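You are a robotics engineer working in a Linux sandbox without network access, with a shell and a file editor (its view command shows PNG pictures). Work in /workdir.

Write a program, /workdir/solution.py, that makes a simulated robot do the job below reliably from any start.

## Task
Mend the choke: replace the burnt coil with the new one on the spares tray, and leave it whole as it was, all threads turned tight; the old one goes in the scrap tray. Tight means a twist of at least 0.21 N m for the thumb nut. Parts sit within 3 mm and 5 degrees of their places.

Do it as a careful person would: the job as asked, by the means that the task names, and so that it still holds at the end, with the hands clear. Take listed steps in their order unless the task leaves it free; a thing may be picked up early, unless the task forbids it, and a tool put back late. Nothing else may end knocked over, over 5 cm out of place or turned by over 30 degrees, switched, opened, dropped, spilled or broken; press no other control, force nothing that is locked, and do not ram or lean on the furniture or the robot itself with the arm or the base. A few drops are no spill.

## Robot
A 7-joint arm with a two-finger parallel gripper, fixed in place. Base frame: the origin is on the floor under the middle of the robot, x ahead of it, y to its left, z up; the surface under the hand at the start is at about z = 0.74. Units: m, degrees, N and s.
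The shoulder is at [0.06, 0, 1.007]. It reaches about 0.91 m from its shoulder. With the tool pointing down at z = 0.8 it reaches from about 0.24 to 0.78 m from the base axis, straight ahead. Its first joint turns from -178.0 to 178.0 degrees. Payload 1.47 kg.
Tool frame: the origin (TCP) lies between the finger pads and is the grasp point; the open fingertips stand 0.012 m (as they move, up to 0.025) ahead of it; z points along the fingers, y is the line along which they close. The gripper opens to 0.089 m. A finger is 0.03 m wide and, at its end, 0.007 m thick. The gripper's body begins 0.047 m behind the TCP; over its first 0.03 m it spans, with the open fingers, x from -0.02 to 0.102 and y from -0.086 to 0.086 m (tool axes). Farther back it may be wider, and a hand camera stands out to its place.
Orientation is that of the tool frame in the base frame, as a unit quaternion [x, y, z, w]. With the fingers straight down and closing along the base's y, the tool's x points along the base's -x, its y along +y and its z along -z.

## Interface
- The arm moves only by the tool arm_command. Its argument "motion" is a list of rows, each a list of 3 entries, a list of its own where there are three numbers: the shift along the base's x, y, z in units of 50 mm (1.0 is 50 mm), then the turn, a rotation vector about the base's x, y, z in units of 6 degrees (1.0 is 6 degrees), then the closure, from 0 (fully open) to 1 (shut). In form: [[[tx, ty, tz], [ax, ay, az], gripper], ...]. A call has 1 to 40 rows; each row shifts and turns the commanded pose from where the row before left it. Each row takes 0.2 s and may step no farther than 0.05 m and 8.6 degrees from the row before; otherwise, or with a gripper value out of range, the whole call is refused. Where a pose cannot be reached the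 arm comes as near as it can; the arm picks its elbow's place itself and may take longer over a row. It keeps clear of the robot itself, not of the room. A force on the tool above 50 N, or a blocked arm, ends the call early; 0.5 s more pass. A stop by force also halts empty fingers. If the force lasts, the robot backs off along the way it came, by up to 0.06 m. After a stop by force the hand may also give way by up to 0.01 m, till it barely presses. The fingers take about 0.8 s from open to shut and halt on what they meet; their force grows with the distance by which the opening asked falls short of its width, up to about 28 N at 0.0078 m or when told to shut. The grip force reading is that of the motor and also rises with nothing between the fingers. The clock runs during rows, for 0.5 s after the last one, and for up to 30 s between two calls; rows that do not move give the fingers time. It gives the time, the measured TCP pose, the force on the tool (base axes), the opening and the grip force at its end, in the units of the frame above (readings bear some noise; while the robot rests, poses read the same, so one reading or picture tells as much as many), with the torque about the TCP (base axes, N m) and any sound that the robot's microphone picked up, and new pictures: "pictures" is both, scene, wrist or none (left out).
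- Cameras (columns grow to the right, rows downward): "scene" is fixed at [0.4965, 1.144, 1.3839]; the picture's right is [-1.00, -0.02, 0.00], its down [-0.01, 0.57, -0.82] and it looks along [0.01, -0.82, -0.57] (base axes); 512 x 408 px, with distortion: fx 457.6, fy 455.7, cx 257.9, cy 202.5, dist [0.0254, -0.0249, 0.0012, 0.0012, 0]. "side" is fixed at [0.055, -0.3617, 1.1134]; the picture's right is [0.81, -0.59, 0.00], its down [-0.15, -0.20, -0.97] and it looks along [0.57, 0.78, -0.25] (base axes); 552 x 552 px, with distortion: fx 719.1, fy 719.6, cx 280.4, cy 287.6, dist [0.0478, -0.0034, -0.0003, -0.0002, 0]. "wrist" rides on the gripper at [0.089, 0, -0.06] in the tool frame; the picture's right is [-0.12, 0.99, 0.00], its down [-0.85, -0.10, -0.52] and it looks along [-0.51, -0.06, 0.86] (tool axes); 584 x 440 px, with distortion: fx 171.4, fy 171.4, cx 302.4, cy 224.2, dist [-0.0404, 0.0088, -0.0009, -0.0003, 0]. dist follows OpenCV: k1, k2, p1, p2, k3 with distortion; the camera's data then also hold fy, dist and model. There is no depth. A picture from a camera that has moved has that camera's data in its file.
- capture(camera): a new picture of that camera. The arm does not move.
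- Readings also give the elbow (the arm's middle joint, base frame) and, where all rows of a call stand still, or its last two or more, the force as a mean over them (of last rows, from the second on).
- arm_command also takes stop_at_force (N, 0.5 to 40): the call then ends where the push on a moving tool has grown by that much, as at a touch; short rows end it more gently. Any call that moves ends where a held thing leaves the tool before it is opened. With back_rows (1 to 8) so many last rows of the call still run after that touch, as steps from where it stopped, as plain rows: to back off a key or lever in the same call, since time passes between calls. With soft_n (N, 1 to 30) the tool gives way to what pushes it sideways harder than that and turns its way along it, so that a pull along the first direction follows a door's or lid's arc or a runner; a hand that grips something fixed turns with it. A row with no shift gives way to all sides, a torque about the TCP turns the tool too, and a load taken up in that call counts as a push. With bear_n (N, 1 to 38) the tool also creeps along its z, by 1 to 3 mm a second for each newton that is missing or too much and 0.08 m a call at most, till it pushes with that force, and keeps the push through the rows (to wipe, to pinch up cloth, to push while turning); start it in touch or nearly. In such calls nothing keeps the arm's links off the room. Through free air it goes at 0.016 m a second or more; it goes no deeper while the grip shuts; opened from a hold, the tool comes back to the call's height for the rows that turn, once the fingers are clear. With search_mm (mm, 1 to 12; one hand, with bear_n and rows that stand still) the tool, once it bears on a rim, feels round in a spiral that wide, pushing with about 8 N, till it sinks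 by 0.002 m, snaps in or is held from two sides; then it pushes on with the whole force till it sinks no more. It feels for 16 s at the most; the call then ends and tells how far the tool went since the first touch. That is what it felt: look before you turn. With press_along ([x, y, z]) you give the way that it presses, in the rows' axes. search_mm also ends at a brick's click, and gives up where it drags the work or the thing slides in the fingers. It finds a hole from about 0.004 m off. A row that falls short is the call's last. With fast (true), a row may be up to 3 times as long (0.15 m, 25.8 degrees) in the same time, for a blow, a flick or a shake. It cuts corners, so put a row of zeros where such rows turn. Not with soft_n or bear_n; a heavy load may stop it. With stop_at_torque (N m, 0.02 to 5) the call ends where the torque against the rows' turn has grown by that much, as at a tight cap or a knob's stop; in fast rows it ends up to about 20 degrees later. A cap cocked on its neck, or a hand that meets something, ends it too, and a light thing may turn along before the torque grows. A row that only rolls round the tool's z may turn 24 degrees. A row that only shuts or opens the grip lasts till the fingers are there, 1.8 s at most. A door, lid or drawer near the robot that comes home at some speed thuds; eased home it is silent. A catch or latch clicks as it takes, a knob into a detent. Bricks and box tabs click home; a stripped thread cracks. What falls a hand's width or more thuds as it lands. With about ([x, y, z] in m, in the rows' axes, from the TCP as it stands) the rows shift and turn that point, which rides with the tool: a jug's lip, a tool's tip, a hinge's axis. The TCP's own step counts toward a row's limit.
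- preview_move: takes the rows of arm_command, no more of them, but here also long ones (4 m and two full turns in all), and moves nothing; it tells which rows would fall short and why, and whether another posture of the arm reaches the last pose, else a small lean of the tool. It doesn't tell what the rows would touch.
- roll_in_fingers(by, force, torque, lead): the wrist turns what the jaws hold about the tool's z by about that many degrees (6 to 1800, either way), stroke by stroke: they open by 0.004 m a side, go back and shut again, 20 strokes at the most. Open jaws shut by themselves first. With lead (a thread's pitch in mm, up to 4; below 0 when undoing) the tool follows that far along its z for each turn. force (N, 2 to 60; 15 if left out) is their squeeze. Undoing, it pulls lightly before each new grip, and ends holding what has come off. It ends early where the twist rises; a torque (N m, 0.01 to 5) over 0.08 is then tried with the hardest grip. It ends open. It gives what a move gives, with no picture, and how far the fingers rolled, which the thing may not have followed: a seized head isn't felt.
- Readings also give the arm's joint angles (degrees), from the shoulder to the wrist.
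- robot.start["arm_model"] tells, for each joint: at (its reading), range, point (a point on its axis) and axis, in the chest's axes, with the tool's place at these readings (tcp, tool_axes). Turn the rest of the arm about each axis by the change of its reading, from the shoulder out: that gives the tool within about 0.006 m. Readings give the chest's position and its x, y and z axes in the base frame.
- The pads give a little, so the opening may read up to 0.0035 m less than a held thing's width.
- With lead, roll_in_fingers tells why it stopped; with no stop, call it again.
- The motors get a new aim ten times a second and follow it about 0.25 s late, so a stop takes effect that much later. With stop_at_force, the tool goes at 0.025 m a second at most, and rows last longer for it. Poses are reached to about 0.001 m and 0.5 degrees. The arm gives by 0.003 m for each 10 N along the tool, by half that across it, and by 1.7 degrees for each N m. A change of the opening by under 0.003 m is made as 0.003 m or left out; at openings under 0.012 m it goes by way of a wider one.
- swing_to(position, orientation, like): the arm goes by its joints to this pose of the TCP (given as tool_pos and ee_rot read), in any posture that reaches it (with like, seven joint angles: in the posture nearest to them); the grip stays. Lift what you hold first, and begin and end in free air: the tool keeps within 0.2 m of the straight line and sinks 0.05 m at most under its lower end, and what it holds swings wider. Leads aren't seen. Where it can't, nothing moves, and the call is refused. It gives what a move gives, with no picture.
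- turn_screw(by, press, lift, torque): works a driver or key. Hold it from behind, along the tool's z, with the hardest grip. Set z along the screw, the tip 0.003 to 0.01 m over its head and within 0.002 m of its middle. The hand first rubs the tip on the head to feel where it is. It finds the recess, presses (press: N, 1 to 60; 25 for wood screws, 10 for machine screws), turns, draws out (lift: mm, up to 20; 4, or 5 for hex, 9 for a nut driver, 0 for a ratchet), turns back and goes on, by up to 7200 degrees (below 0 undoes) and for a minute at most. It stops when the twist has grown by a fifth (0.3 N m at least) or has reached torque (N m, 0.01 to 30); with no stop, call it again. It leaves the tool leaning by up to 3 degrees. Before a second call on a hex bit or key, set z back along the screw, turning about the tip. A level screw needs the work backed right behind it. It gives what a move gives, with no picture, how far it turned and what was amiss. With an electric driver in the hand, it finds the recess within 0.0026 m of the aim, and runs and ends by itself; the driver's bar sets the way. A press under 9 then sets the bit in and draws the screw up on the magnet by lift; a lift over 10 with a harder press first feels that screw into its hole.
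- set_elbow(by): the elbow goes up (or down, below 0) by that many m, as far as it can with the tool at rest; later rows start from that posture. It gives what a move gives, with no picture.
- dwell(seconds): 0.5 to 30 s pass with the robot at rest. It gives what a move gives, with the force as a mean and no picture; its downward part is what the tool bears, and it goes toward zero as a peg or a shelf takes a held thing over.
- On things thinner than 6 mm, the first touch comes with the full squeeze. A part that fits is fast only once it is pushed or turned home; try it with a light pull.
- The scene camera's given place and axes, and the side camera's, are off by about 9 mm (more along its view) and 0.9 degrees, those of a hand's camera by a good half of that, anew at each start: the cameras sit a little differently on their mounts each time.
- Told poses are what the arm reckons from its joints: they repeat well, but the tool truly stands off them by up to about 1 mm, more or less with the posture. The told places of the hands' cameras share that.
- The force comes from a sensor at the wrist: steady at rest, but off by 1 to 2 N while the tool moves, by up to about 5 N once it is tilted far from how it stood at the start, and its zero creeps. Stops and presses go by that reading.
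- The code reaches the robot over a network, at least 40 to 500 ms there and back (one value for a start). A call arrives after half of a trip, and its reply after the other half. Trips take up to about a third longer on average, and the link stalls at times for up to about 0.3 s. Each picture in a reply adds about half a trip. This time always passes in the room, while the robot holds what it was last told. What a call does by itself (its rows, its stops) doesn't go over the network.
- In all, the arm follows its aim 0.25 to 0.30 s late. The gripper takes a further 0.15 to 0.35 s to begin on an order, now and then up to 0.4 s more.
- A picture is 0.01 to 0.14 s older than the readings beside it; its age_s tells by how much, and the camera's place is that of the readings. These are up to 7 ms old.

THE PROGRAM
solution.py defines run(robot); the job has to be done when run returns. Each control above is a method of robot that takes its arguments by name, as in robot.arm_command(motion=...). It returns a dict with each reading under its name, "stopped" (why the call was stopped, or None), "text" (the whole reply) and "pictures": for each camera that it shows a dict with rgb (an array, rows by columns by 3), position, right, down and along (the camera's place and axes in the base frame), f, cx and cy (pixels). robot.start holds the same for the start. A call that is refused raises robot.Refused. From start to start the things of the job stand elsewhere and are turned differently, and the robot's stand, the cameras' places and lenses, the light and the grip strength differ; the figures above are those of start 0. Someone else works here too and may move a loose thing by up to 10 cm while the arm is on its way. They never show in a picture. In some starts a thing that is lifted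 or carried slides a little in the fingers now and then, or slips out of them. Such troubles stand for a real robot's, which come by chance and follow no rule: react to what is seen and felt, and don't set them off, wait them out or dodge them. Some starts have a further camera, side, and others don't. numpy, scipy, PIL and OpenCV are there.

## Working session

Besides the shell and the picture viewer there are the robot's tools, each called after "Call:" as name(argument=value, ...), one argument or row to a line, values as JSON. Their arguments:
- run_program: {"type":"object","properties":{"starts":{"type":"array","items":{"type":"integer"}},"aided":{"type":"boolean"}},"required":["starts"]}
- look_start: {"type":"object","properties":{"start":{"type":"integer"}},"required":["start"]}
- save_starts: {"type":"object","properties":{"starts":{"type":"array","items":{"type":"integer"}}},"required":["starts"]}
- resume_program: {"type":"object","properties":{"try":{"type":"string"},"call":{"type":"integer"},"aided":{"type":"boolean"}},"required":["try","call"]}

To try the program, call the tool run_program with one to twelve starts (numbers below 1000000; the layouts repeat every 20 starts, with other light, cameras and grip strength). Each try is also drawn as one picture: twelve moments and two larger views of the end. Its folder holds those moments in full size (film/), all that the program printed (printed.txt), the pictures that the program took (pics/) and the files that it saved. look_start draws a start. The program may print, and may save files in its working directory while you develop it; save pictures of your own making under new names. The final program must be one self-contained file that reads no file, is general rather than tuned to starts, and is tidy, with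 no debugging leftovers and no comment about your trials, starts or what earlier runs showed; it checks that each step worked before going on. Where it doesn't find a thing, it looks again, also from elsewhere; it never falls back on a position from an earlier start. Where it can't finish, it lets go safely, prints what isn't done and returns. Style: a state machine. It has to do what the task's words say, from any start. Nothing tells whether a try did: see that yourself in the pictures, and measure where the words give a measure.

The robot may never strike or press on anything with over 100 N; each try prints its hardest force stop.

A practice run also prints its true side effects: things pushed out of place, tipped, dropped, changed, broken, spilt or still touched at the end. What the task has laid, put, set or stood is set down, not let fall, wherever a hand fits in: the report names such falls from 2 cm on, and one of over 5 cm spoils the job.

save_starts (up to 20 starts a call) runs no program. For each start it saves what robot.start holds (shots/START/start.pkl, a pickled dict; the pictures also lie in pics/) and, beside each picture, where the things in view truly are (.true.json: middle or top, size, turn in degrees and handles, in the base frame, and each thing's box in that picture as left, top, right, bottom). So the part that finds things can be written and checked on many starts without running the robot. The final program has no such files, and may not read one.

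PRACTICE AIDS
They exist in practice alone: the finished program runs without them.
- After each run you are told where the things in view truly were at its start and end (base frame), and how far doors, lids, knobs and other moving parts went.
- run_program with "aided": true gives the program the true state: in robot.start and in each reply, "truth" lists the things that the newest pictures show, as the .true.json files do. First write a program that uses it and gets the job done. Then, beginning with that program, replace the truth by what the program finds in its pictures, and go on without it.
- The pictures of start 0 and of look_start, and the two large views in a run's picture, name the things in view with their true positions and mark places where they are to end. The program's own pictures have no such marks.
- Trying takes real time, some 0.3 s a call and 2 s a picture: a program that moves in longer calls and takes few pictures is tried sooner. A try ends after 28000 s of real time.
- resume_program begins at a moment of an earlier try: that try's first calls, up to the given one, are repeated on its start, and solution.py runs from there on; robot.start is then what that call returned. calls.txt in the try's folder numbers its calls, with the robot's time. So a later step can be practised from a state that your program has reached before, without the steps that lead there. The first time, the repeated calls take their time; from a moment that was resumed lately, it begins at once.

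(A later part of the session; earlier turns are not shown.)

```bash
cd /workdir && ls && ls dev src && wc -l src/*.py
```

```text
dev
pics
runs
shots
solution.py
src
start0
view
dev:
bang.sh
base.py
cal12.pkl
drops.py
ds.pkl
ds.py
e1.py
e2.py
e3.py
e4.py
e5.py
e6.py
e7.py
e8.py
ed.py
ev.py
exercise.py
g1.py
inject.py
ins.py
log.py
mk.sh
moved.py
nuts.py
post.py
post2.py
pr.sh
quiet.py
slide.py
src_run014
src_run017
src_run020
t1.py
t11.py
t12.py
t13.py
t14.py
t2.py
t3.py
t4.py
t5.py
t6.py
t7.py
t8.py
t9.pkl
t9.py
t9b.py
tr.sh
truth.py
vis.py

src:
10_model.py
20_vision.py
30_arm.py
40_bench.py
50_skills.py
60_job.py
  344 src/10_model.py
  332 src/20_vision.py
  232 src/30_arm.py
  138 src/40_bench.py
  295 src/50_skills.py
  235 src/60_job.py
 1576 total
```

```bash
cd /workdir && cat src/10_model.py src/20_vision.py
```

```text
"""Mend the choke: swap its burnt coil for the spare one.

Things are found by their colours and then measured by fitting their edges to
the hand camera's pictures. A state machine takes the choke apart and builds
it up again, and checks every step by sight and by feel.
"""
from contextlib import suppress
from dataclasses import dataclass, field, replace
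from enum import Enum, auto
from itertools import product

import cv2
import numpy as np
from scipy import ndimage
from scipy.spatial.transform import Rotation

MM = 0.001
UP = np.array([0.0, 0.0, 1.0])

# The choke's proportions in mm; its true size is measured as one scale factor.
LEGS = GOOD_LEG, BURNT_LEG = -35.0, 35.0
PLATE_TOP, COIL_SEAT, YOKE_SEAT, NUT_SEAT, STUD_TOP = 8.0, 30.0, 82.0, 100.0, 112.0
TRAY_FLOOR = 4.0
ROUGH_BENCH_HEIGHT = 0.74


# ---------------------------------------------------------------- geometry

def turn(rotvec):
    """Rotation matrix of a rotation vector in degrees."""
    return cv2.Rodrigues(np.radians(np.asarray(rotvec, float)))[0]


def turn_z(angle):
    return turn(UP * angle)


def rotvec_of(matrix):
    return Rotation.from_matrix(matrix).as_rotvec(degrees=True)


def wrap(angle, period=360.0):
    return (angle + period / 2) % period - period / 2


def length(vector):
    return np.linalg.norm(vector, axis=-1)


def bearing(vector):
    return np.degrees(np.arctan2(vector[1], vector[0]))


def at_height(point, z):
    return np.array([point[0], point[1], z])


def ramp(value, low, high):
    return np.clip((value - low) / (high - low), 0.0, 1.0)


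def square_grid(middle, radius, step):
    """Level grid of points round the middle, indexed by x and then y."""
    ticks = np.arange(-radius, radius + step / 2, step)
    return middle + np.stack(np.meshgrid(ticks, ticks, [0.0], indexing="ij"), axis=-1)[:, :, 0]


def segment(start, end, step=3.0):
    """Samples of a straight edge; a row is a point and its tangent."""
    start, end = np.array(start, float), np.array(end, float)
    span = length(end - start)
    tangent = (end - start) / span
    along = np.linspace(2.0, span - 2.0, max(2, int(span / step)))
    return np.hstack([start + along[:, None] * tangent, np.tile(tangent, (len(along), 1))])


def corners(half_x, half_y, z, x=0.0):
    return [(x + a * half_x, b * half_y, z) for a, b in ((1, 1), (-1, 1), (-1, -1), (1, -1))]


def rectangle(half_x, half_y, z, x=0.0, step=3.0):
    points = corners(half_x, half_y, z, x)
    return np.vstack([segment(points[i - 1], points[i], step) for i in range(4)])


def uprights(half_x, half_y, low, high, x=0.0):
    ends = zip(corners(half_x, half_y, low, x), corners(half_x, half_y, high, x))
    return np.vstack([segment(a, b) for a, b in ends])


def circle(radius, z, x=0.0, count=24):
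    angle = np.linspace(0, 2 * np.pi, count, endpoint=False)
    cos, sin, zero = np.cos(angle), np.sin(angle), np.zeros(count)
    return np.column_stack([x + radius * cos, radius * sin, z + zero, -sin, cos, zero])


def box(half_x, half_y, low, high, x=0.0, y=0.0):
    """A solid as a row: its middle, its half sizes and whether it is round."""
    return [x, y, (low + high) / 2, half_x, half_y, (high - low) / 2, False]


def cylinder(radius, low, high, x=0.0):
    return box(radius, radius, low, high, x)[:6] + [True]


# ---------------------------------------------------------------- models

class Shape:
    """A thing's model, in mm from the middle of its foot.

    edges are fitted exactly, loose_edges belong to parts with some play.
    patches are (colour, samples) pairs; the first one leads the search.
    """

    def __init__(self, solids, edges=(), patches=(), symmetry=360.0, loose_edges=()):
        self.solids = np.vstack(solids).astype(float)
        self.edges = np.vstack([np.zeros((0, 6)), *edges])
        self.loose_edges = np.vstack([np.zeros((0, 6)), *loose_edges])
        self.patches = list(patches)
        self.symmetry = symmetry

    @property
    def outline(self):
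        """The corners of all its solids' boxes."""
        signs = np.array(list(product((-1, 1), repeat=3)))[:, None]
        return (self.solids[:, :3] + signs * self.solids[:, 3:6]).reshape(-1, 3)

    def shifted(self, x, z):
        by = np.array([x, 0, z, 0, 0, 0, 0])
        return Shape(self.solids + by, self.edges + by[:6],
                     [(colour, samples + by[:6]) for colour, samples in self.patches])

    def hides(self, points, eye):
        """Which of the points the shape hides from the eye."""
        half = self.solids[:, 3:6] - 0.3
        offset = points[:, None] - self.solids[:, :3]
        ray = (eye - points + 1e-9)[:, None]
        middle, reach = -offset / ray, half / np.abs(ray)
        enter, leave = (middle - reach).max(axis=2), (middle + reach).min(axis=2)
        offset, ray = offset[..., :2], ray[..., :2]
        nearest = -(offset * ray).sum(axis=2) / length(ray) ** 2
        miss = length(offset + nearest[..., None] * ray)
        chord = np.sqrt(np.maximum(half[:, 0] ** 2 - miss ** 2, 0)) / length(ray)
        chord = np.where(self.solids[:, 6] > 0, chord, np.inf)
        enter, leave = np.maximum(enter, nearest - chord), np.minimum(leave, nearest + chord)
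        return np.any(np.maximum(enter, 0) < np.minimum(leave, 1), axis=1)

    def distance(self, points):
        """Signed distance of the points from the nearest of the solids' boxes."""
        outside = np.abs(points[..., None, :] - self.solids[:, :3]) - self.solids[:, 3:6]
        return (length(np.maximum(outside, 0)) + np.minimum(outside.max(axis=-1), 0)).min(axis=-1)


class Posture(Shape):
    """A part's shape as it stands after a turn by a multiple of 90 degrees.

    The fingers take it along y, with their tips grip mm over its foot.
    righting is the tilt and the lean that tip it a quarter turn nearer to upright.
    """

    def __init__(self, part, rotvec, symmetry, grip, patches, righting=(0, 0)):
        self.part, self.axes = part, np.round(turn(rotvec))
        middles, halves = part.solids[:, :3] @ self.axes.T, part.solids[:, 3:6] @ np.abs(self.axes.T)
        self.foot = at_height(middles[0], (middles - halves)[:, 2].min())
        super().__init__(
            [np.column_stack([middles - self.foot, halves, part.solids[:, 6]])],
            [np.hstack([part.edges[:, :3] @ self.axes.T - self.foot, part.edges[:, 3:] @ self.axes.T])],
            patches, symmetry)
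        self.width = 2 * halves[np.abs(self.solids[:, 0]) < 1, 1].max()
        self.grip, self.righting = grip, righting

    def hides(self, points, eye):
        """The mouths of its bores count as hidden when they are seen nearly edge-on."""
        points, eye = (points + self.foot) @ self.axes, (eye + self.foot) @ self.axes
        at_bore = np.all(np.abs(points[:, :2]) < self.part.solids[0, 3:5] - 6, axis=1)
        edge_on = np.abs(eye - points)[:, 2] < 0.35 * length(eye - points)
        return self.part.hides(points, eye) | (at_bore & edge_on)


def level_patch(colour, *samples):
    """A colour that is expected at the samples; a row becomes a point and its normal."""
    points = np.vstack(samples)[:, :3]
    return colour, np.hstack([points, np.tile(UP, (len(points), 1))])


def upright_patch(colour, *samples):
    points, tangents = np.hsplit(np.vstack(samples), 2)
    return colour, np.hstack([points, np.cross(tangents, UP)])


def coil_postures(flange, tape, wire):
    """Upright and on its side."""
    solids = [box(23, 23, 2, 46), box(25, 25, 0, 2), box(25, 25, 46, 48)]
    ends = [rectangle(25, 25, z) for z in (0, 48)] + [rectangle(14.8, 14.8, z, step=2) for z in (0, 48)]
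    return (
        Posture(Shape(solids, ends + [rectangle(25, 25, z) for z in (2, 46)]), (0, 0, 0), 90, 30,
                [level_patch(flange, rectangle(20, 20, 48, step=9)),
                 upright_patch(tape, *(rectangle(23.5, 23.5, z, step=11) for z in (19, 29))),
                 level_patch("not " + flange, rectangle(8, 8, 48, step=6)),
                 level_patch("border", rectangle(25, 25, 48, step=9)),
                 level_patch("border", rectangle(15, 15, 48, step=6))]),
        Posture(Shape(solids, ends + [rectangle(23.5, 23.5, z) for z in (13, 35)]), (0, 90, 0), 180, 15,
                [level_patch(tape, rectangle(7, 18, 48.5, step=6))]
                + [level_patch(wire, rectangle(2, 18, 48.5, x, 6)) for x in (-16, 16)]
                + [level_patch("border", rectangle(24, 25, 50, step=9))], (77, 0)))


def nut_postures():
    """Upright, on its rim and upside down."""
    nut = Shape([cylinder(14, 5, 15), cylinder(9, 0, 5)],
                [circle(13.5, z, count=48) for z in (5, 15)]
                + [circle(4.2, 15), circle(4.8, 0), circle(8.7, 0)])
    bore, halo = level_patch("hole", circle(1.5, 15, count=5)), level_patch("not brass", circle(19, 10))
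    return (
        Posture(nut, (0, 0, 0), 0, 4, [level_patch("brass", circle(9.5, 15, count=10)), bore, halo]),
        Posture(nut, (0, 90, 0), 360, 6,
                [level_patch("brass", rectangle(3, 3, 28), rectangle(3, 9, 24.5)),
                 level_patch("brass", rectangle(1, 5, 23, -8)),
                 level_patch("not brass", rectangle(11, 18, 14, -2.5)),
                 level_patch("not brass", corners(1.5, 13, 14, -10))], (77, 0)),
        Posture(nut, (0, 180, 0), 0, 2,
                [level_patch("brass", circle(11, 10, count=10)), bore, halo], (77, 0)))


def yoke_postures():
    """Flat and on its side."""
    yoke = Shape([box(48, 13, 0, 18)],
                 [rectangle(48, 13, z) for z in (0, 18)] + [uprights(48, 13, 0, 18)]
                 + [circle(5, z, x, 36) for z in (0, 18) for x in LEGS])
    return (
        Posture(yoke, (0, 0, 0), 180, 3,
                [level_patch("hole", circle(2, 18, x, 5)) for x in LEGS]
                + [level_patch("steel", rectangle(20, 7, 18, step=8))]),
        Posture(yoke, (90, 0, 0), 180, 17,
                [level_patch("steel", rectangle(42, 3, 26, step=8))]
                + [level_patch("border", segment((-48, y, 26), (48, y, 26), 10)) for y in (-9, 9)]
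                + [level_patch("border", segment((x, -6, 26), (x, 6, 26), 4)) for x in (-48, 48)],
                (0, 46)))


def tray_shape(colour, half, height):
    rim = half - 2
    return Shape(
        solids=[box(half, half, 0, TRAY_FLOOR)]
        + [box(2, half, 0, height, x=x) for x in (-rim, rim)]
        + [box(half, 2, 0, height, y=y) for y in (-rim, rim)],
        patches=[level_patch(colour, rectangle(half - 10, half - 10, height, step=12)),
                 level_patch("not " + colour, rectangle(half + 12, half + 12, height / 2, step=12))],
        symmetry=90.0)


def leaflet_shape():
    """A card that leans back from the middle of its front edge."""
    def strip(colour, left, right):
        return level_patch(colour, segment((left, 6, 8), (right, 6, 8), step=10))

    return Shape(
        solids=[box(215, 97 * (1 - share), 0, 270 * share, y=100 + 97 * share)
                for share in np.linspace(0.05, 0.95, 10)],
        patches=[strip("white", -30, 30), strip("white", -190, 190),
                 strip("white", -210, -150), strip("not white", -280, -220),
                 strip("white", 150, 210), strip("not white", 220, 280),
                 level_patch("bench", segment((-190, -15, 0), (190, -15, 0), step=30))])


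def choke_shape(mounted):
    """The core with the given (shape, x, z) parts on it; the burnt coil's leg is at +x."""
    parts = [(shape in NUT, shape.shifted(x, z))
             for shape, x, z in sorted(mounted, key=lambda item: (-item[2], item[1]))]
    patches = [patch for _, part in parts for patch in part.patches
               if not patch[0].startswith(("hole", "border", "not"))]
    return Shape(
        solids=[CORE.solids] + [part.solids for _, part in parts],
        edges=[CORE.edges] + [part.edges for firm, part in parts if firm],
        loose_edges=[part.edges for firm, part in parts if not firm],
        patches=patches + CORE.patches)


NUT, YOKE = nut_postures(), yoke_postures()
GOOD_COIL = coil_postures("white", "yellow", "copper")
BURNT_COIL = coil_postures("ashen", "dull", "sooty")
SCRAP_TRAY, SPARES_TRAY = tray_shape("red", 68, 28), tray_shape("deep blue", 64, 10)
LEAFLET = leaflet_shape()

CORE = Shape(
    solids=[box(75, 42, 0, PLATE_TOP), box(48, 13, PLATE_TOP, COIL_SEAT)]
    + [box(13, 13, COIL_SEAT, YOKE_SEAT, x) for x in LEGS]
    + [cylinder(4, YOKE_SEAT, STUD_TOP, x) for x in LEGS],
    edges=[rectangle(75, 42, PLATE_TOP, step=5)]
    + [rectangle(13, 13, YOKE_SEAT, x) for x in LEGS]
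    + [uprights(13, 13, COIL_SEAT, YOKE_SEAT, x) for x in LEGS]
    + [circle(3.4, STUD_TOP, x, 36) for x in LEGS],
    patches=[level_patch("blue", rectangle(70, 37, PLATE_TOP, step=14)),
             level_patch("bench", rectangle(92, 58, 0, step=25))])


@dataclass(frozen=True)
class Body:
    """A shape at a place in the base frame."""
    shape: Shape
    position: np.ndarray
    axes: np.ndarray = field(default_factory=lambda: np.eye(3))
    scale: float = 1.0

    @property
    def yaw(self):
        return bearing(self.axes[:, 0])

    @property
    def outline(self):
        return self.to_world(self.shape.outline)

    def to_world(self, points):
        return self.position + np.asarray(points) @ self.axes.T * (self.scale * MM)

    def to_local(self, points):
        return (points - self.position) @ self.axes / (self.scale * MM)

    def changed(self, by):
        """Shifted (mm), turned (degrees) and grown (per cent) by seven numbers."""
        return Body(self.shape, self.position + by[:3] * MM, turn(by[3:6]) @ self.axes,
                    self.scale * (1 + by[6] / 100))

    def hides(self, points, eye):
        return self.shape.hides(self.to_local(points), self.to_local(eye))

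    def distance(self, points):
        return self.shape.distance(self.to_local(points)) * self.scale * MM


def tip_ahead(opening):
    """How far the fingertips stand ahead of the TCP; the fingers swing on links."""
    return np.sqrt(0.055 ** 2 - (opening / 2 - 0.009) ** 2) - 0.030


def hand_body(position, axes, opening):
    """What of the hand can stand in its own camera's view."""
    half, tip = opening / 2 / MM, tip_ahead(opening) / MM
    solids = [box(30, 50, -150, -44)]
    for side in (-1, 1):
        solids += [box(17, 5.5, tip - 48, tip + 2, y=side * (half + 3.5)),
                   box(12, 8, tip - 60, tip - 8, y=side * (half + 8)),
                   box(20, 26, -90, tip - 44, y=side * (half + 22))]
    return Body(Shape(solids), position, axes)


# ---------------------------------------------------------------- vision

def white_of(picture):
    """The colour in which this camera shows white things."""
    pixels = np.asarray(picture["rgb"], np.float32).reshape(-1, 3)
    pixels = pixels[pixels.max(axis=1) < 250]
    darkest = pixels.min(axis=1)
    return np.median(pixels[darkest >= np.percentile(darkest, 98)], axis=0)


class View:
    """A picture with its camera.

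    mount corrects the camera's told place: a shift (mm) and a turn (degrees)
< truncated lines 361-383 >
... depth = np.maximum(seen[..., 2], 1e-4)
        x, y = seen[..., 0] / depth, seen[..., 1] / depth
        k1, k2, p1, p2, k3 = self.distortion
        r2 = x * x + y * y
        radial = 1 + r2 * (k1 + r2 * (k2 + r2 * k3))
        bent = np.stack([x * radial + 2 * p1 * x * y + p2 * (r2 + 2 * x * x),
                         y * radial + 2 * p2 * x * y + p1 * (r2 + 2 * y * y)], axis=-1)
        return np.where((r2 < 4.0)[..., None], bent * self.focus + self.centre, -1000.0)

    def contains(self, pixels):
        rows, columns = self.rgb.shape[:2]
        return np.all((pixels > 2) & (pixels < (columns - 3, rows - 3)), axis=-1)

    def is_free(self, feet):
        """Whether a part could stand at these places without being well inside a blocker."""
        room = [body.distance(feet + 0.0075 * UP) for body in self.blockers]
        return np.min(room + [np.ones(feet.shape[:-1])], axis=0) > -0.0045

    def unhidden(self, points, *bodies):
        hidden = np.zeros(len(points), bool)
        for body in (*bodies, *self.blockers):
            hidden |= body.hides(points, self.eye)
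        return ~hidden

    def sees(self, points, *bodies):
        return self.contains(self.project(points)) & self.unhidden(points, *bodies)


def sample(image, pixels):
    """The image's values at a two-dimensional array of pixels."""
    return cv2.remap(image, pixels.astype(np.float32), None, cv2.INTER_LINEAR,
                     borderMode=cv2.BORDER_REPLICATE)


def colour_maps(rgb):
    """How much each pixel looks like each of the job's materials, from 0 to 1."""
    red, green, blue = np.moveaxis(rgb, 2, 0)
    brightest, darkest = rgb.max(axis=2) + 0.04, rgb.min(axis=2)
    coolness = (np.maximum(green, blue) - red) / brightest
    warmth = (np.minimum(red, green) - blue) / brightest
    yellow = (ramp(warmth, 0.15, 0.3)
              * ramp(red / (green + 0.01), 0.8, 0.95) * ramp(green / (red + 0.01), 0.62, 0.75))
    is_red = ramp((red - np.maximum(green, blue)) / brightest, 0.33, 0.48)
    grey = (1 - ramp(coolness, 0.14, 0.3)) * (1 - yellow) * (1 - is_red)
    white = grey * ramp(darkest, 0.35, 0.62) * ramp(darkest / brightest, 0.6, 0.75)
    around = cv2.morphologyEx(brightest, cv2.MORPH_CLOSE, np.ones((31, 31), np.uint8))
    slope = length(np.dstack(np.gradient(np.sqrt(rgb + 0.05), axis=(0, 1))))
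    maps = {
        "yellow": yellow,
        "brass": np.maximum(yellow, 0.9 * ramp(darkest + 1.5 * warmth, 0.87, 1.05)),
        "red": is_red,
        "copper": ramp((red - green) / brightest, 0.08, 0.2) * (1 - yellow),
        "white": white,
        "dull": grey * (1 - ramp(darkest, 0.4, 0.7)),
        "sooty": grey * (1 - ramp(darkest, 0.25, 0.45)),
        "ashen": grey * ramp(brightest, 0.22, 0.34) * (1 - ramp(darkest, 0.55, 0.85)),
        "steel": grey * (1 - ramp(slope, 0.008, 0.02)) * (1 - ramp(darkest, 0.75, 0.95)),
        "border": cv2.blur(cv2.dilate(ramp(slope, 0.006, 0.02), None), (3, 3)),
        "hole": ramp(1 - brightest / around, 0.2, 0.5),
        "bench": ramp(coolness, 0.02, 0.14),
        "blue": ramp(coolness, 0.03, 0.15) * ramp((blue - green) / brightest, 0.0, 0.15),
        "deep blue": ramp(coolness, 0.4, 0.55) * ramp((blue - green) / brightest, 0.2, 0.33),
    }
    return {**maps, **{"not " + colour: 1 - share for colour, share in maps.items()}}


def colour_match(view, body, changes=np.zeros((1, 7))):
    """How well the picture's colours agree with the body, for each small change of it."""
    colours, samples = zip(*body.shape.patches)
    patch = np.repeat(np.arange(len(samples)), [len(s) for s in samples])
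    points, normals = np.hsplit(np.vstack(samples), 2)
    points, normals = body.to_world(points), normals @ body.axes.T
    facing = ((view.eye - points) * normals).sum(axis=1) > 0.33 * length(view.eye - points)
    visible = facing & view.unhidden(points, body)
    arms, by = points[visible] - body.position, changes[:, None]
    arms = (arms + np.cross(np.radians(by[..., 3:6]), arms)) * (1 + by[..., 6:] / 100)
    pixels = view.project(body.position + by[..., :3] * MM + arms)
    agreement = np.full((len(colours), len(changes)), 0.5)
    for index, colour in enumerate(colours):
        own = pixels[:, patch[visible] == index]
        if own.shape[1] >= 3:
            values = sample(view.colours[colour], own)
            agreement[index] = np.where(view.contains(own), values, 0.4).mean(axis=1)
    return np.exp(np.log(0.05 + 0.95 * agreement).mean(axis=0))


def search(view, body, radius, step, yaw_range=180.0):
    """Places near the body, at its height, where the colours match it: (score, body), best first."""
    colour, samples = body.shape.patches[0]
    anchor = samples[:, :3].mean(axis=0)
    grid = square_grid(at_height(body.position, body.to_world(anchor)[2]), radius + 0.04, step)
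    pixels = view.project(grid)
    seen = sample(view.colours[colour], pixels) * view.contains(pixels)
    spread = 1 + 2 * round(length(samples[:, :3] - anchor).max() * MM / step)
    spots = grid[ndimage.uniform_filter(seen, spread) > 0.25]
    spots = spots[view.is_free(spots - anchor[2] * body.scale * MM * UP)]
    cell_size = 0.3 * (view.eye[2] - body.position[2])
    cells = np.unique(np.round(spots / cell_size), axis=0, return_inverse=True)[1].ravel()
    yaw_range = min(yaw_range, body.shape.symmetry / 2)
    found = []
    for cell in np.unique(cells):
        middle = spots[cells == cell].mean(axis=0)
        shifts = np.pad((spots[cells == cell] - middle) / MM, ((0, 0), (0, 4)))
        for yaw in np.linspace(-yaw_range, yaw_range, 1 + 2 * round(yaw_range / 10)):
            trial = replace(body, axes=turn_z(yaw) @ body.axes)
            trial = replace(trial, position=trial.position + middle - trial.to_world(anchor))
            scores = colour_match(view, trial, shifts)
            found.append((scores.max(), trial.changed(shifts[scores.argmax()])))
    return best_apart([(score, trial) for score, trial in found
                       if score > 0.35 and length(trial.position - body.position) < radius], 0.02, 8)


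def best_apart(found, gap, count):
    """The best of the (score, body) pairs that differ by the gap, or much in their yaws."""
    def differ(one, other):
        turned = wrap(one.yaw - other.yaw, one.shape.symmetry or 1)
        return length(one.position - other.position) > gap or abs(turned) > 25

    kept = []
    for score, body in sorted(found, key=lambda item: -item[0]):
        if len(kept) < count and all(differ(body, other) for _, other in kept):
            kept.append((score, body))
    return kept


def refine(views, body, freedom):
    """Moves the body to where its colours match best."""
    draws = np.random.default_rng(0).normal(size=(200, 7)) * freedom
    for share in (0.6, 0.4, 0.3, 0.2):
        scores = sum(colour_match(view, body, share * draws) for view in views)
        body = body.changed(share * draws[np.argsort(-scores)[:8]].mean(axis=0))
    return body


def spot(views, body, radius, step=0.007):
    """Rough places of the body in pictures taken from afar, the likeliest first."""
    found = []
    for view in views:
        for _, trial in search(view, body, radius, step):
            trial = refine(views, trial, (2 * step / MM, 2 * step / MM, 0, 0, 0, 6, 3))
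            scores = [colour_match(other, trial)[0] for other in views]
            if max(scores) > 0.6:
                found.append((np.mean(scores), trial))
    return [trial for _, trial in best_apart(found, 0.04, 1)]


@dataclass
class Matches:
    """Edge samples of a body, each with the picture's edge that was found beside it."""
    view: View
    points: np.ndarray
    pixels: np.ndarray
    normals: np.ndarray
    contrasts: np.ndarray
    weights: np.ndarray

    def misses(self, body, mount=None):
        pixels = self.view.project(body.to_world(self.points), mount)
        return ((pixels - self.pixels) * self.normals).sum(axis=1)


def match_edges(view, body, reach):
    """Looks across each visible edge of the body, up to reach pixels, for a step in colour."""
    edges = np.vstack([body.shape.edges, body.shape.loose_edges])
    trust = np.where(np.arange(len(edges)) < len(body.shape.edges), 1.0, min(1.0, 0.03 * reach ** 2))
    visible = view.sees(body.to_world(edges[:, :3]), body)
    edges, trust = edges[visible], trust[visible]
    pixels = view.project(body.to_world(edges[:, :3]))
    if not len(edges):
        return Matches(view, edges[:, :3], pixels, pixels, trust, trust)
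    tangents = view.project(body.to_world(edges[:, :3] + 0.1 * edges[:, 3:])) - pixels
    tangents /= length(tangents)[:, None] + 1e-12
    normals = tangents[:, ::-1] * (1, -1)
    offsets = np.arange(-reach - 1, reach + 1.01, 0.5)
    across = pixels[:, None] + offsets[:, None] * normals[:, None]
    profile = np.mean([sample(view.rgb, across + k * tangents[:, None]) for k in (-1, 0, 1)], axis=0)
    profile = np.sqrt(profile + 0.05)
    slope = length(profile[:, 2:] - profile[:, :-2])
    before, here, after = slope[:, :-2], slope[:, 1:-1], slope[:, 2:]
    offsets = offsets[2:-2]
    appeal = np.sqrt(here) * (here >= before) * (here > after) * np.exp(-(offsets / reach) ** 2)
    best = np.arange(len(edges)), appeal.argmax(axis=1)
    bend = np.minimum(before[best] - 2 * here[best] + after[best], -1e-6)
    offset = offsets[best[1]] + np.clip(0.25 * (before[best] - after[best]) / bend, -0.5, 0.5)
    contrasts = here[best] * (appeal[best] > 0)
    return Matches(view, edges[:, :3], pixels + offset[:, None] * normals, normals,
                   contrasts, trust * ramp(contrasts, 0.006, 0.028))


def least_squares(misses, weights, start, freedom, tolerance):
    """Robust Gauss-Newton; freedom is how far each value may be expected to lie from zero."""
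    values, freedom = np.array(start, float), np.array(freedom, float)
    free = np.flatnonzero(freedom)
    for _ in range(4):
        now = misses(values)
        slopes = np.column_stack([(misses(values + 0.01 * np.eye(len(values))[i]) - now) / 0.01
                                  for i in free])
        weighted = slopes.T * (weights / (1 + (now / tolerance) ** 2) ** 2)
        prior = 1 / freedom[free] ** 2
        values[free] -= np.linalg.solve(weighted @ slopes + np.diag(prior),
                                        weighted @ now + prior * values[free])
    return values


def fit(views, body, freedom, reaches=(5, 4, 3, 2, 2)):
    """Moves the body until its edges lie on those in the pictures."""
    change = np.zeros(7)
    for reach in reaches:
        matches = [match_edges(view, body.changed(change), reach) for view in views]
        change = least_squares(
            lambda by: np.concatenate([m.misses(body.changed(by)) for m in matches]),
            np.concatenate([m.weights for m in matches]), change, freedom, 0.6 * reach)
    return body.changed(change)


def edge_support(view, body):
    """The share of the body's visible edges that the picture bears out; most have to be visible."""
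    matches = match_edges(view, body, 2)
    facing = ~body.hides(body.to_world(body.shape.edges[:, :3]), view.eye)
    borne_out = (np.abs(matches.misses(body)) < 1.2) * ramp(matches.contrasts, 0.007, 0.02)
    return borne_out.sum() / max(len(borne_out), 0.7 * facing.sum())


def locate(view, bodies, radius, freedom, yaw_range=180.0):
    """The one of the bodies that the picture shows best within radius of its place, or None."""
    results = []
    for body in bodies:
        matches = search(view, body, radius, 0.003, yaw_range)
        for guess in [body] + [refine([view], match, freedom) for _, match in matches]:
            trial = fit([view], guess, freedom)
            colours, edges = colour_match(view, trial)[0], edge_support(view, trial)
            plausible = (100 * abs(trial.scale / body.scale - 1) < 4 + freedom[6]
                         and abs(trial.position[2] - body.position[2]) < 0.025 and trial.axes[2, 2] > 0.85
                         and (guess is body or view.is_free(at_height(trial.position, body.position[2]))))
            if plausible and colours > 0.55 and edges > 0.65:
                results.append((colours * edges, trial))
    return max(results, key=lambda item: item[0])[1] if results else None


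def calibrate(sightings, yoke_top=None):
    """The choke and the camera's mount from (view, body) pairs taken from all sides.

    yoke_top is the height at which the yoke was felt, if it has been.
    """
    first = sightings[0][1]
    matches = [match_edges(view, body, 2) for view, body in sightings]

    def choke_of(values):
        body = first.changed(values[:7])
        rise = 0.0 if yoke_top is None else yoke_top - body.to_world((0, 0, NUT_SEAT))[2]
        return replace(body, position=body.position + rise * UP)

    freedom = (30, 30, 30, 0, 0, 10, 10) + (4, 4, 4, 0.3, 0.3, 0.3)
    values = np.zeros(13)
    for tolerance in (40, 10, 3, 1, 1, 1):
        values = least_squares(
            lambda v: np.concatenate([m.misses(choke_of(v), v[7:]) for m in matches]),
            np.concatenate([m.weights for m in matches]), values, freedom, tolerance)
        for view, _ in sightings:
            view.mount = values[7:]
        if tolerance <= 3:
            matches = [match_edges(view, choke_of(values), 2) for view, _ in sightings]
    return choke_of(values), values[7:]


def bench_top(views, things):
    """The stretch of the bench from its front edge to the things on it, as a tall box."""
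    feet = np.vstack([thing.outline for thing in things])
    middle, radius, step = np.mean([thing.position for thing in things], axis=0), 0.7, 0.005
    grid = square_grid(middle, radius, step)
    plans = []
    for view in views:
        plan = np.log(sample(view.rgb, view.project(grid)) + 0.08)
        plan[~view.sees(grid.reshape(-1, 3)).reshape(grid.shape[:2])] = np.nan
        plans.append(plan)
    edges = []
    for angle in np.arange(0.0, 360.0, 0.5):
        axes = turn_z(angle)
        low, high = ((feet - middle) @ axes).min(axis=0), ((feet - middle) @ axes).max(axis=0)
        depths = np.arange(high[0] - 0.02, -middle @ axes[:, 0] - 0.1, step)
        if len(depths) < 10:
            continue
        lines = np.stack(np.meshgrid(depths, np.linspace(low[1], high[1], 40)), axis=-1)
        cells = (lines @ axes[:2, :2].T + radius) / step
        tones = np.vstack([sample(plan, cells[..., ::-1]) for plan in plans])
        jumps = ramp(length(tones[:, 2:] - tones[:, :-2]), 0.1, 0.3)
        scores = np.nansum(jumps, axis=0) / (np.isfinite(jumps).sum(axis=0) + 20)
        edges.append((scores.max(), angle, low, (depths[scores.argmax() + 1], high[1], 0.0)))
    score, angle, low, high = max(edges, key=lambda edge: edge[0], default=(0, 0, 0, 0))
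    if score < 0.45:
        return None
    half = (high - low) / 2 / MM
    return Body(Shape([box(half[0], half[1], -500, 500)]),
                middle + turn_z(angle) @ (low + high) / 2, turn_z(angle))
```

```bash
cd /workdir && sed -n 1,45p src/20_vision.py; cat src/30_arm.py src/40_bench.py
```

```text
# ---------------------------------------------------------------- vision

def white_of(picture):
    """The colour in which this camera shows white things."""
    pixels = np.asarray(picture["rgb"], np.float32).reshape(-1, 3)
    pixels = pixels[pixels.max(axis=1) < 250]
    darkest = pixels.min(axis=1)
    return np.median(pixels[darkest >= np.percentile(darkest, 98)], axis=0)


class View:
    """A picture with its camera.

    mount corrects the camera's told place: a shift (mm) and a turn (degrees)
    in its own axes. blockers are bodies that may hide what is looked for.
    """

    def __init__(self, picture, white, mount=np.zeros(6), blockers=()):
        self.rgb = cv2.GaussianBlur(np.asarray(picture["rgb"], np.float32) / white, (0, 0), 0.7)
        self.colours = colour_maps(self.rgb)
        self.told_eye = np.asarray(picture["position"], float)
        self.told_axes = np.column_stack([picture[key] for key in ("right", "down", "along")])
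        self.focus = np.array([picture["f"], picture.get("fy", picture["f"])])
        self.centre = np.array([picture["cx"], picture["cy"]])
        self.distortion = picture.get("dist", np.zeros(5))
        self.mount = mount
        self.blockers = list(blockers)

    @property
    def eye(self):
        return self.told_eye + self.told_axes @ self.mount[:3] * MM

    def project(self, points, mount=None):
        """Pixels of the points; far outside the picture if they are out of the lens's field."""
        mount = self.mount if mount is None else mount
        seen = ((points - self.told_eye) @ self.told_axes - mount[:3] * MM) @ turn(mount[3:])
        depth = np.maximum(seen[..., 2], 1e-4)
        x, y = seen[..., 0] / depth, seen[..., 1] / depth
        k1, k2, p1, p2, k3 = self.distortion
        r2 = x * x + y * y
        radial = 1 + r2 * (k1 + r2 * (k2 + r2 * k3))
        bent = np.stack([x * radial + 2 * p1 * x * y + p2 * (r2 + 2 * x * x),
                         y * radial + 2 * p2 * x * y + p1 * (r2 + 2 * y * y)], axis=-1)


# ---------------------------------------------------------------- arm

SHOULDER = np.array([0.06, 0.0, 1.007])
MIN_STRETCH, MAX_STRETCH = 0.25, 0.635
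MAX_ROLL, MAX_TILT, STEEP_TILT = 150.0, 62.0, 37.0
WIDEST = 0.0888
GAPE = 0.022  # how much wider than a part the fingers open to take it
SIDEWAYS_STIFFNESS = 2500.0
STILL = [0.0, 0.0, 0.0]
DOWNWARD = np.diag([1.0, -1.0, -1.0])

# Balls that enclose the hand (x, y, z, radius in mm), and a finger from the inside of its tip.
HAND_BALLS = [(0, -28, -70, 28), (0, 28, -70, 28), (0, -15, -115, 45), (0, 15, -115, 45),
              (0, 0, -180, 50), (0, 0, -250, 55), (60, 0, -90, 20), (95, 0, -75, 25),
              (-45, 0, -100, 20)]
FINGER_BALLS = [(-9, 4, -6, 7), (9, 4, -6, 7), (0, 6, -27, 15), (0, 20, -60, 24)]


class Trouble(Exception):
    """A step did not work."""


@dataclass(frozen=True, eq=False)
class Pose:
    """A place of the TCP.

    heading is the bearing of the hand's camera side; tilt swings the fingers
    that way, and lean swings them to the left of it.
    """
    position: np.ndarray
    heading: float
    tilt: float = 0.0
    lean: float = 0.0

    @property
    def axes(self):
        return turn_z(self.heading) @ turn((self.lean, 0, 0)) @ turn((0, -self.tilt, 0)) @ DOWNWARD

    @property
    def roll(self):
        """About the angle of the arm's last joint."""
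        return wrap(bearing(self.position - SHOULDER) - self.heading)

    @property
    def wrist(self):
        along = self.axes[:, 2]
        flange = self.position - 0.247 * along
        across = np.cross(along, np.cross(SHOULDER - flange, along))
        return flange + 0.076 * across / length(across)

    @property
    def stretch(self):
        return length(self.wrist - SHOULDER)

    @property
    def reachable(self):
        return MIN_STRETCH < self.stretch < MAX_STRETCH and abs(self.roll) <= MAX_ROLL

    def moved(self, up=0.0, ahead=0.0, left=0.0):
        return replace(self, position=self.position + turn_z(self.heading) @ (ahead, left, up))

    def raised_to(self, height):
        return self.moved(up=max(0.0, height - self.position[2]))

    def within_reach(self):
        """This pose, shifted towards or away from the robot as far as need be."""
        excess = self.stretch - np.clip(self.stretch, MIN_STRETCH, MAX_STRETCH)
        outward = turn_z(bearing(self.position - SHOULDER))[:, 0]
        return replace(self, position=self.position - excess * outward)

    def clearance(self, opening, obstacles):
        """The least room between the obstacles and the hand or the forearm."""
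        half, tip = opening / 2 / MM, tip_ahead(opening) / MM
        balls = np.array(HAND_BALLS + [(x, side * (half + y), tip + z, radius)
                                       for x, y, z, radius in FINGER_BALLS for side in (-1, 1)]) * MM
        forearm = np.linspace(self.wrist, (self.wrist + SHOULDER) / 2, 6)
        middles = np.vstack([self.position + balls[:, :3] @ self.axes.T, forearm])
        radii = np.append(balls[:, 3], [0.05] * len(forearm))
        return min((body.distance(middles) - radii).min() for body in obstacles)


def pose_with_roll(position, roll, tilt=0.0, lean=0.0):
    return Pose(position, bearing(position - SHOULDER) - roll, tilt, lean)


def upright_pose(position, heading, period=180.0):
    """Of the poses whose headings are whole periods from this one, that with the least roll."""
    return pose_with_roll(position, wrap(Pose(position, heading).roll, period))


class Arm:
    """Moves the robot and keeps its newest readings."""

    def __init__(self, robot):
        self.robot = robot
        self.closure, self.gripped_width = 0.0, 0.0
        self.mount = np.zeros(6)
        self.white = white_of(robot.start["pictures"]["wrist"])
        self.idle_force, self.idle_twist = np.zeros(3), 0.0
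        self.read(robot.start)

    def read(self, reply):
        """Takes in a move's readings; gives the reason if it was stopped."""
        self.position = np.array(reply["tool_pos"])
        self.axes = Rotation.from_quat(reply["ee_rot"]).as_matrix()
        self.joints = reply["joint angles"]
        self.force = np.array(reply.get("mean force", reply["wrist_force"]))
        self.twist = reply["moment"][2]
        self.opening = reply["grip_width"]
        if "left the tool" in str(reply.get("stopped")) or self.opening < self.gripped_width - 0.007:
            self.gripped_width = 0.0
            raise Trouble("a part slipped out of the fingers")
        return reply.get("stopped")

    @property
    def pose(self):
        heading, lean, dip = Rotation.from_matrix(self.axes @ DOWNWARD).as_euler("ZXY", degrees=True)
        return Pose(self.position, heading, -dip, lean)

    @property
    def roll(self):
        return self.joints[6] + wrap(self.pose.roll - self.joints[6])

    def look(self):
        picture = self.robot.capture(camera="wrist")["pictures"]["wrist"]
        hand = hand_body(self.position, self.axes, self.opening)
        return View(picture, self.white, self.mount, [hand])

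    def rows(self, shift=STILL, rotvec=STILL, step=0.04, turn_step=8.0):
        count = int(max(1, np.ceil(length(shift) / step), np.ceil(length(rotvec) / turn_step)))
        return [[(np.array(shift) / count / 0.05).tolist(),
                 (np.array(rotvec) / count / 6).tolist(), self.closure]] * count

    def send(self, rows, **guards):
        """Runs the rows; gives the reason if they were stopped."""
        for first in range(0, len(rows), 40):
            if stop := self.read(self.robot.arm_command(motion=rows[first:first + 40], **guards)):
                return stop
        return None

    def rest(self):
        """Stands still until the force and the twist read steadily."""
        self.send(self.rows() * 3)

    def tare(self):
        self.rest()
        self.idle_force, self.idle_twist = self.force, self.twist

    def open(self, width=WIDEST):
        self.closure, self.gripped_width = float(np.clip(1 - width / WIDEST, 0, 1)), 0.0
        self.send(self.rows())

    def shut(self):
        self.open(0.0)
        self.gripped_width = self.opening

    def move(self, goal, step=0.02, **guards):
        """Straight to a pose close by."""
        rotvec = rotvec_of(goal.axes @ self.axes.T)
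        return self.send(self.rows(goal.position - self.position, rotvec, step, 4.0), **guards)

    def approach(self, goal, tolerance=1.5 * MM):
        """Slowly to a pose among the things; after a touch close to it the hand stays just clear."""
        for _ in range(3):
            stopped = self.move(goal, 5 * MM, stop_at_force=6)
            short = length(goal.position - self.position)
            if short > 0.01:
                raise Trouble("the hand did not get to its place")
            if stopped:
                goal = goal.raised_to(self.position[2] + 0.002)
            elif short < tolerance:
                break

    def ease(self, height, force=4.0, step=2 * MM):
        """Up or down until something holds, giving way sideways; tells if it got to the height."""
        for _ in range(8):
            before = self.position[2]
            if not self.send(self.rows((height - before) * UP, step=step), stop_at_force=force):
                return True
            self.rest()
            if abs(self.position[2] - before) < MM:
                break
            self.send(self.rows(at_height(self.force - self.idle_force, 0) / SIDEWAYS_STIFFNESS))
        return False

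    def spin(self, angle, rise=0.0, step=23.0, **guards):
        """Rolls the upright hand; a positive angle undoes a thread."""
        return self.send(self.rows(rise * UP, angle * UP, turn_step=step), **guards)

    def route(self, goal):
        """Poses along the straight way to the goal; they never wind up the wrist."""
        start = self.pose
        angles = np.array([(self.roll, start.tilt, start.lean), (goal.roll, goal.tilt, goal.lean)])
        count = 2 + int(max(length((goal.position - start.position)[:2]) / 0.03,
                            *np.ptp(angles, axis=0) / (6, 4, 4)))
        return [pose_with_roll(position, *turns) for position, turns
                in zip(np.linspace(start.position, goal.position, count), np.linspace(*angles, count))]

    def follow(self, poses):
        rows, before = [], self
        for pose in map(Pose.within_reach, poses):
            rows += self.rows(pose.position - before.position, rotvec_of(pose.axes @ before.axes.T))
            before = pose
        if stop := self.send(rows):
            raise Trouble(f"the arm was stopped on its way ({stop})")

    def swing(self, goal):
        """By the joints to a pose, with the elbow up and the forearm untwisted; tells if it could."""
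        like = [bearing(goal.position - SHOULDER), 20, 0, 100, 0, 55 - goal.tilt, goal.roll]
        try:
            return not self.read(self.robot.swing_to(
                position=goal.position.tolist(), like=[float(angle) for angle in like],
                orientation=Rotation.from_matrix(goal.axes).as_quat().tolist()))
        except self.robot.Refused:
            return False

    def travel(self, goal, lowest):
        """To any pose; lowest gives the least height at which the hand may pass a pose.

        A straight move with a steeply tilted hand can turn the forearm over, so there the arm swings.
        """
        route = self.route(goal)
        heights = ndimage.maximum_filter1d([lowest(pose) for pose in route], 3)
        route = [pose.raised_to(height) for pose, height in zip(route, heights)]
        if max(self.pose.tilt, goal.tilt) > STEEP_TILT or abs(self.joints[4]) > 100:
            height = heights.max() + 0.04
            self.follow([self.pose.raised_to(height)])
            if self.swing(goal.raised_to(height).within_reach()):
                route = route[-1:]
        self.follow(route)


# ---------------------------------------------------------------- what is known of the bench

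@dataclass(eq=False)
class Part:
    """A part of the choke, with its measures in the choke's mm."""
    name: str
    postures: tuple        # the ways in which it can lie, upright first
    leg: float
    seat: float            # height of its foot in the finished choke
    mouth: float           # height of its foot where it is threaded on
    mounted: bool = True
    excess: float = 0.0    # how far above its seat it was last felt, in metres
    body: Body = None      # where it lies while it is not mounted
    failed_headings: list = field(default_factory=list)


def grip_pose(body, heading, tilt=0.0, along=0.0):
    """The pose in which the fingertips close squarely on the body, along mm from its middle."""
    unit, pinch, angle = body.scale * MM, 0.01, np.radians(tilt)
    height = body.shape.grip + (0.015 * abs(np.sin(angle)) + pinch * np.cos(angle)) / unit
    lean = -np.degrees(np.arcsin(body.axes[:, 2] @ turn_z(heading)[:, 1]))
    pose = Pose(body.to_world((along, 0, height)), heading, tilt, lean * is_propped(body))
    behind = tip_ahead(body.shape.width * unit) - pinch
    return replace(pose, position=pose.position - behind * pose.axes[:, 2])


def is_propped(body):
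    return body.axes[2, 2] < np.cos(np.radians(10))


def width_of(body):
    return body.shape.width * body.scale * MM


class Bench:
    """The things on the bench as they were last seen, and the poses that follow from them."""

    def __init__(self):
        self.nuts = [Part("thumb nut", NUT, leg, NUT_SEAT, STUD_TOP) for leg in LEGS]
        self.yoke = Part("yoke", YOKE, 0.0, YOKE_SEAT, STUD_TOP)
        self.burnt = Part("burnt coil", BURNT_COIL, BURNT_LEG, COIL_SEAT, YOKE_SEAT)
        self.spare = Part("new coil", GOOD_COIL, BURNT_LEG, COIL_SEAT, YOKE_SEAT, mounted=False)
        self.parts = [*self.nuts, self.yoke, self.burnt, self.spare,
                      Part("good coil", GOOD_COIL, GOOD_LEG, COIL_SEAT, YOKE_SEAT)]
        self.core = Body(CORE, at_height(SHOULDER, ROUGH_BENCH_HEIGHT))
        self.scrap_tray = self.spares_tray = self.leaflet = self.top = None

    @property
    def height(self):
        return self.core.position[2]

    @property
    def choke(self):
        mounted = [(p.postures[0], p.leg, p.seat) for p in self.parts if p.mounted]
        return replace(self.core, shape=choke_shape(mounted))

    def on_leg(self, part, height):
        """The part on its leg, with its foot at that height of the choke."""
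        return replace(self.core, shape=part.postures[0],
                       position=self.core.to_world((part.leg, 0, height)))

    def grip_on_leg(self, part, height):
        body = self.on_leg(part, height)
        return grip_pose(body, upright_pose(body.position, body.yaw).heading)

    def obstacles(self, but, least_width=0.0):
        loose = [p.body for p in self.parts
                 if not p.mounted and p is not but and p.postures[0].width >= least_width]
        return [self.choke, self.scrap_tray, self.spares_tray, self.leaflet, *loose]

    def blockers(self, part):
        """The obstacles that can hide the part, and a slab that rules out what lies before the bench."""
        brink = Shape([box(400, 1000, 0, 15, x=self.top.shape.solids[0, 3] + 400)])
        return self.obstacles(part, part.postures[0].width) + [replace(self.top, shape=brink)]

    def in_tray(self, body, tray):
        return np.abs(tray.to_local(body.outline)[:, :2]).max() < tray.shape.solids[0, 3]

    def level_under(self, part, body):
        """The height of the level floor under the body; None if it may rest on another thing."""
        if is_propped(body):
            return None
        if self.in_tray(body, self.scrap_tray) or self.in_tray(body, self.spares_tray):
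            return self.height + TRAY_FLOOR * MM
        feet = np.linspace(body.position, body.outline, 4) * (1, 1, 0) + self.height * UP
        free = all(other.distance(feet).min() > MM for other in self.obstacles(part))
        return self.height if free else None

    def is_parked(self, part):
        """Whether the part stands upright and free on the bench."""
        return (not part.mounted and part.body.shape is part.postures[0]
                and self.level_under(part, part.body) == self.height)

    def ways_to_lie(self, part, *places):
        return [Body(posture, place, scale=self.core.scale)
                for posture in part.postures for place in places]

    def grip_on(self, part):
        """The handiest grip on the loose part that is in reach, has room and has not failed yet.

        It is given as grip_pose's heading, tilt and along.
        """
        body, grips = part.body, {}
        best_tilt = min(0.0, MAX_TILT - body.shape.righting[0])
        for side, skew, tilt, along in product(
                range(0, 360, min(body.shape.symmetry, 180) or 45), range(-24, 25, 8),
                range(-15, 61, 5), (0, -24, 24) if part is self.yoke else (0,)):
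            pose = grip_pose(body, body.yaw + side + skew, tilt, along)
            misfit = abs(wrap(side + skew, body.shape.symmetry or 1))
            failures = sum(abs(wrap(pose.heading - other, 180)) < 20 for other in part.failed_headings)
            cost = abs(tilt - best_tilt) + 2 * misfit + abs(along) / 2 + abs(pose.roll) / 40 + 60 * failures
            grips[pose] = cost, along
        pose = self.roomiest(part, [(cost, pose) for pose, (cost, _) in grips.items()], 0.003)
        return pose.heading, pose.tilt, grips[pose][1]

    def free_spots(self, part):
        """(cost, place) pairs at which the part can be parked."""
        spots = square_grid(self.core.position, 0.36, 0.02).reshape(-1, 3)
        room = np.min([-0.7 * self.top.distance(spots)]
                      + [body.distance(spots) for body in self.obstacles(part)], axis=0)
        costs = length(spots - self.core.position) - 4 * np.minimum(room, 0.1)
        usable = (room > 0.04) & (np.abs(length((spots - SHOULDER)[:, :2]) - 0.51) < 0.15)
        return zip(costs[usable], spots[usable])

    def roomiest(self, part, poses, enough):
        """The cheapest of the (cost, pose) pairs that leaves the hand enough room, or else most."""
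        obstacles, cramped = self.obstacles(part), []
        for _, pose in sorted(poses, key=lambda item: item[0]):
            room = pose.clearance(width_of(part.body) + GAPE, obstacles) if pose.reachable else -1.0
            if room > enough:
                return pose
            cramped.append((room, pose))
        room, pose = max(cramped, key=lambda item: item[0], default=(-1.0, None))
        if room < -0.012:
            raise Trouble(f"there is no room for the hand at the {part.name}")
        return pose
```

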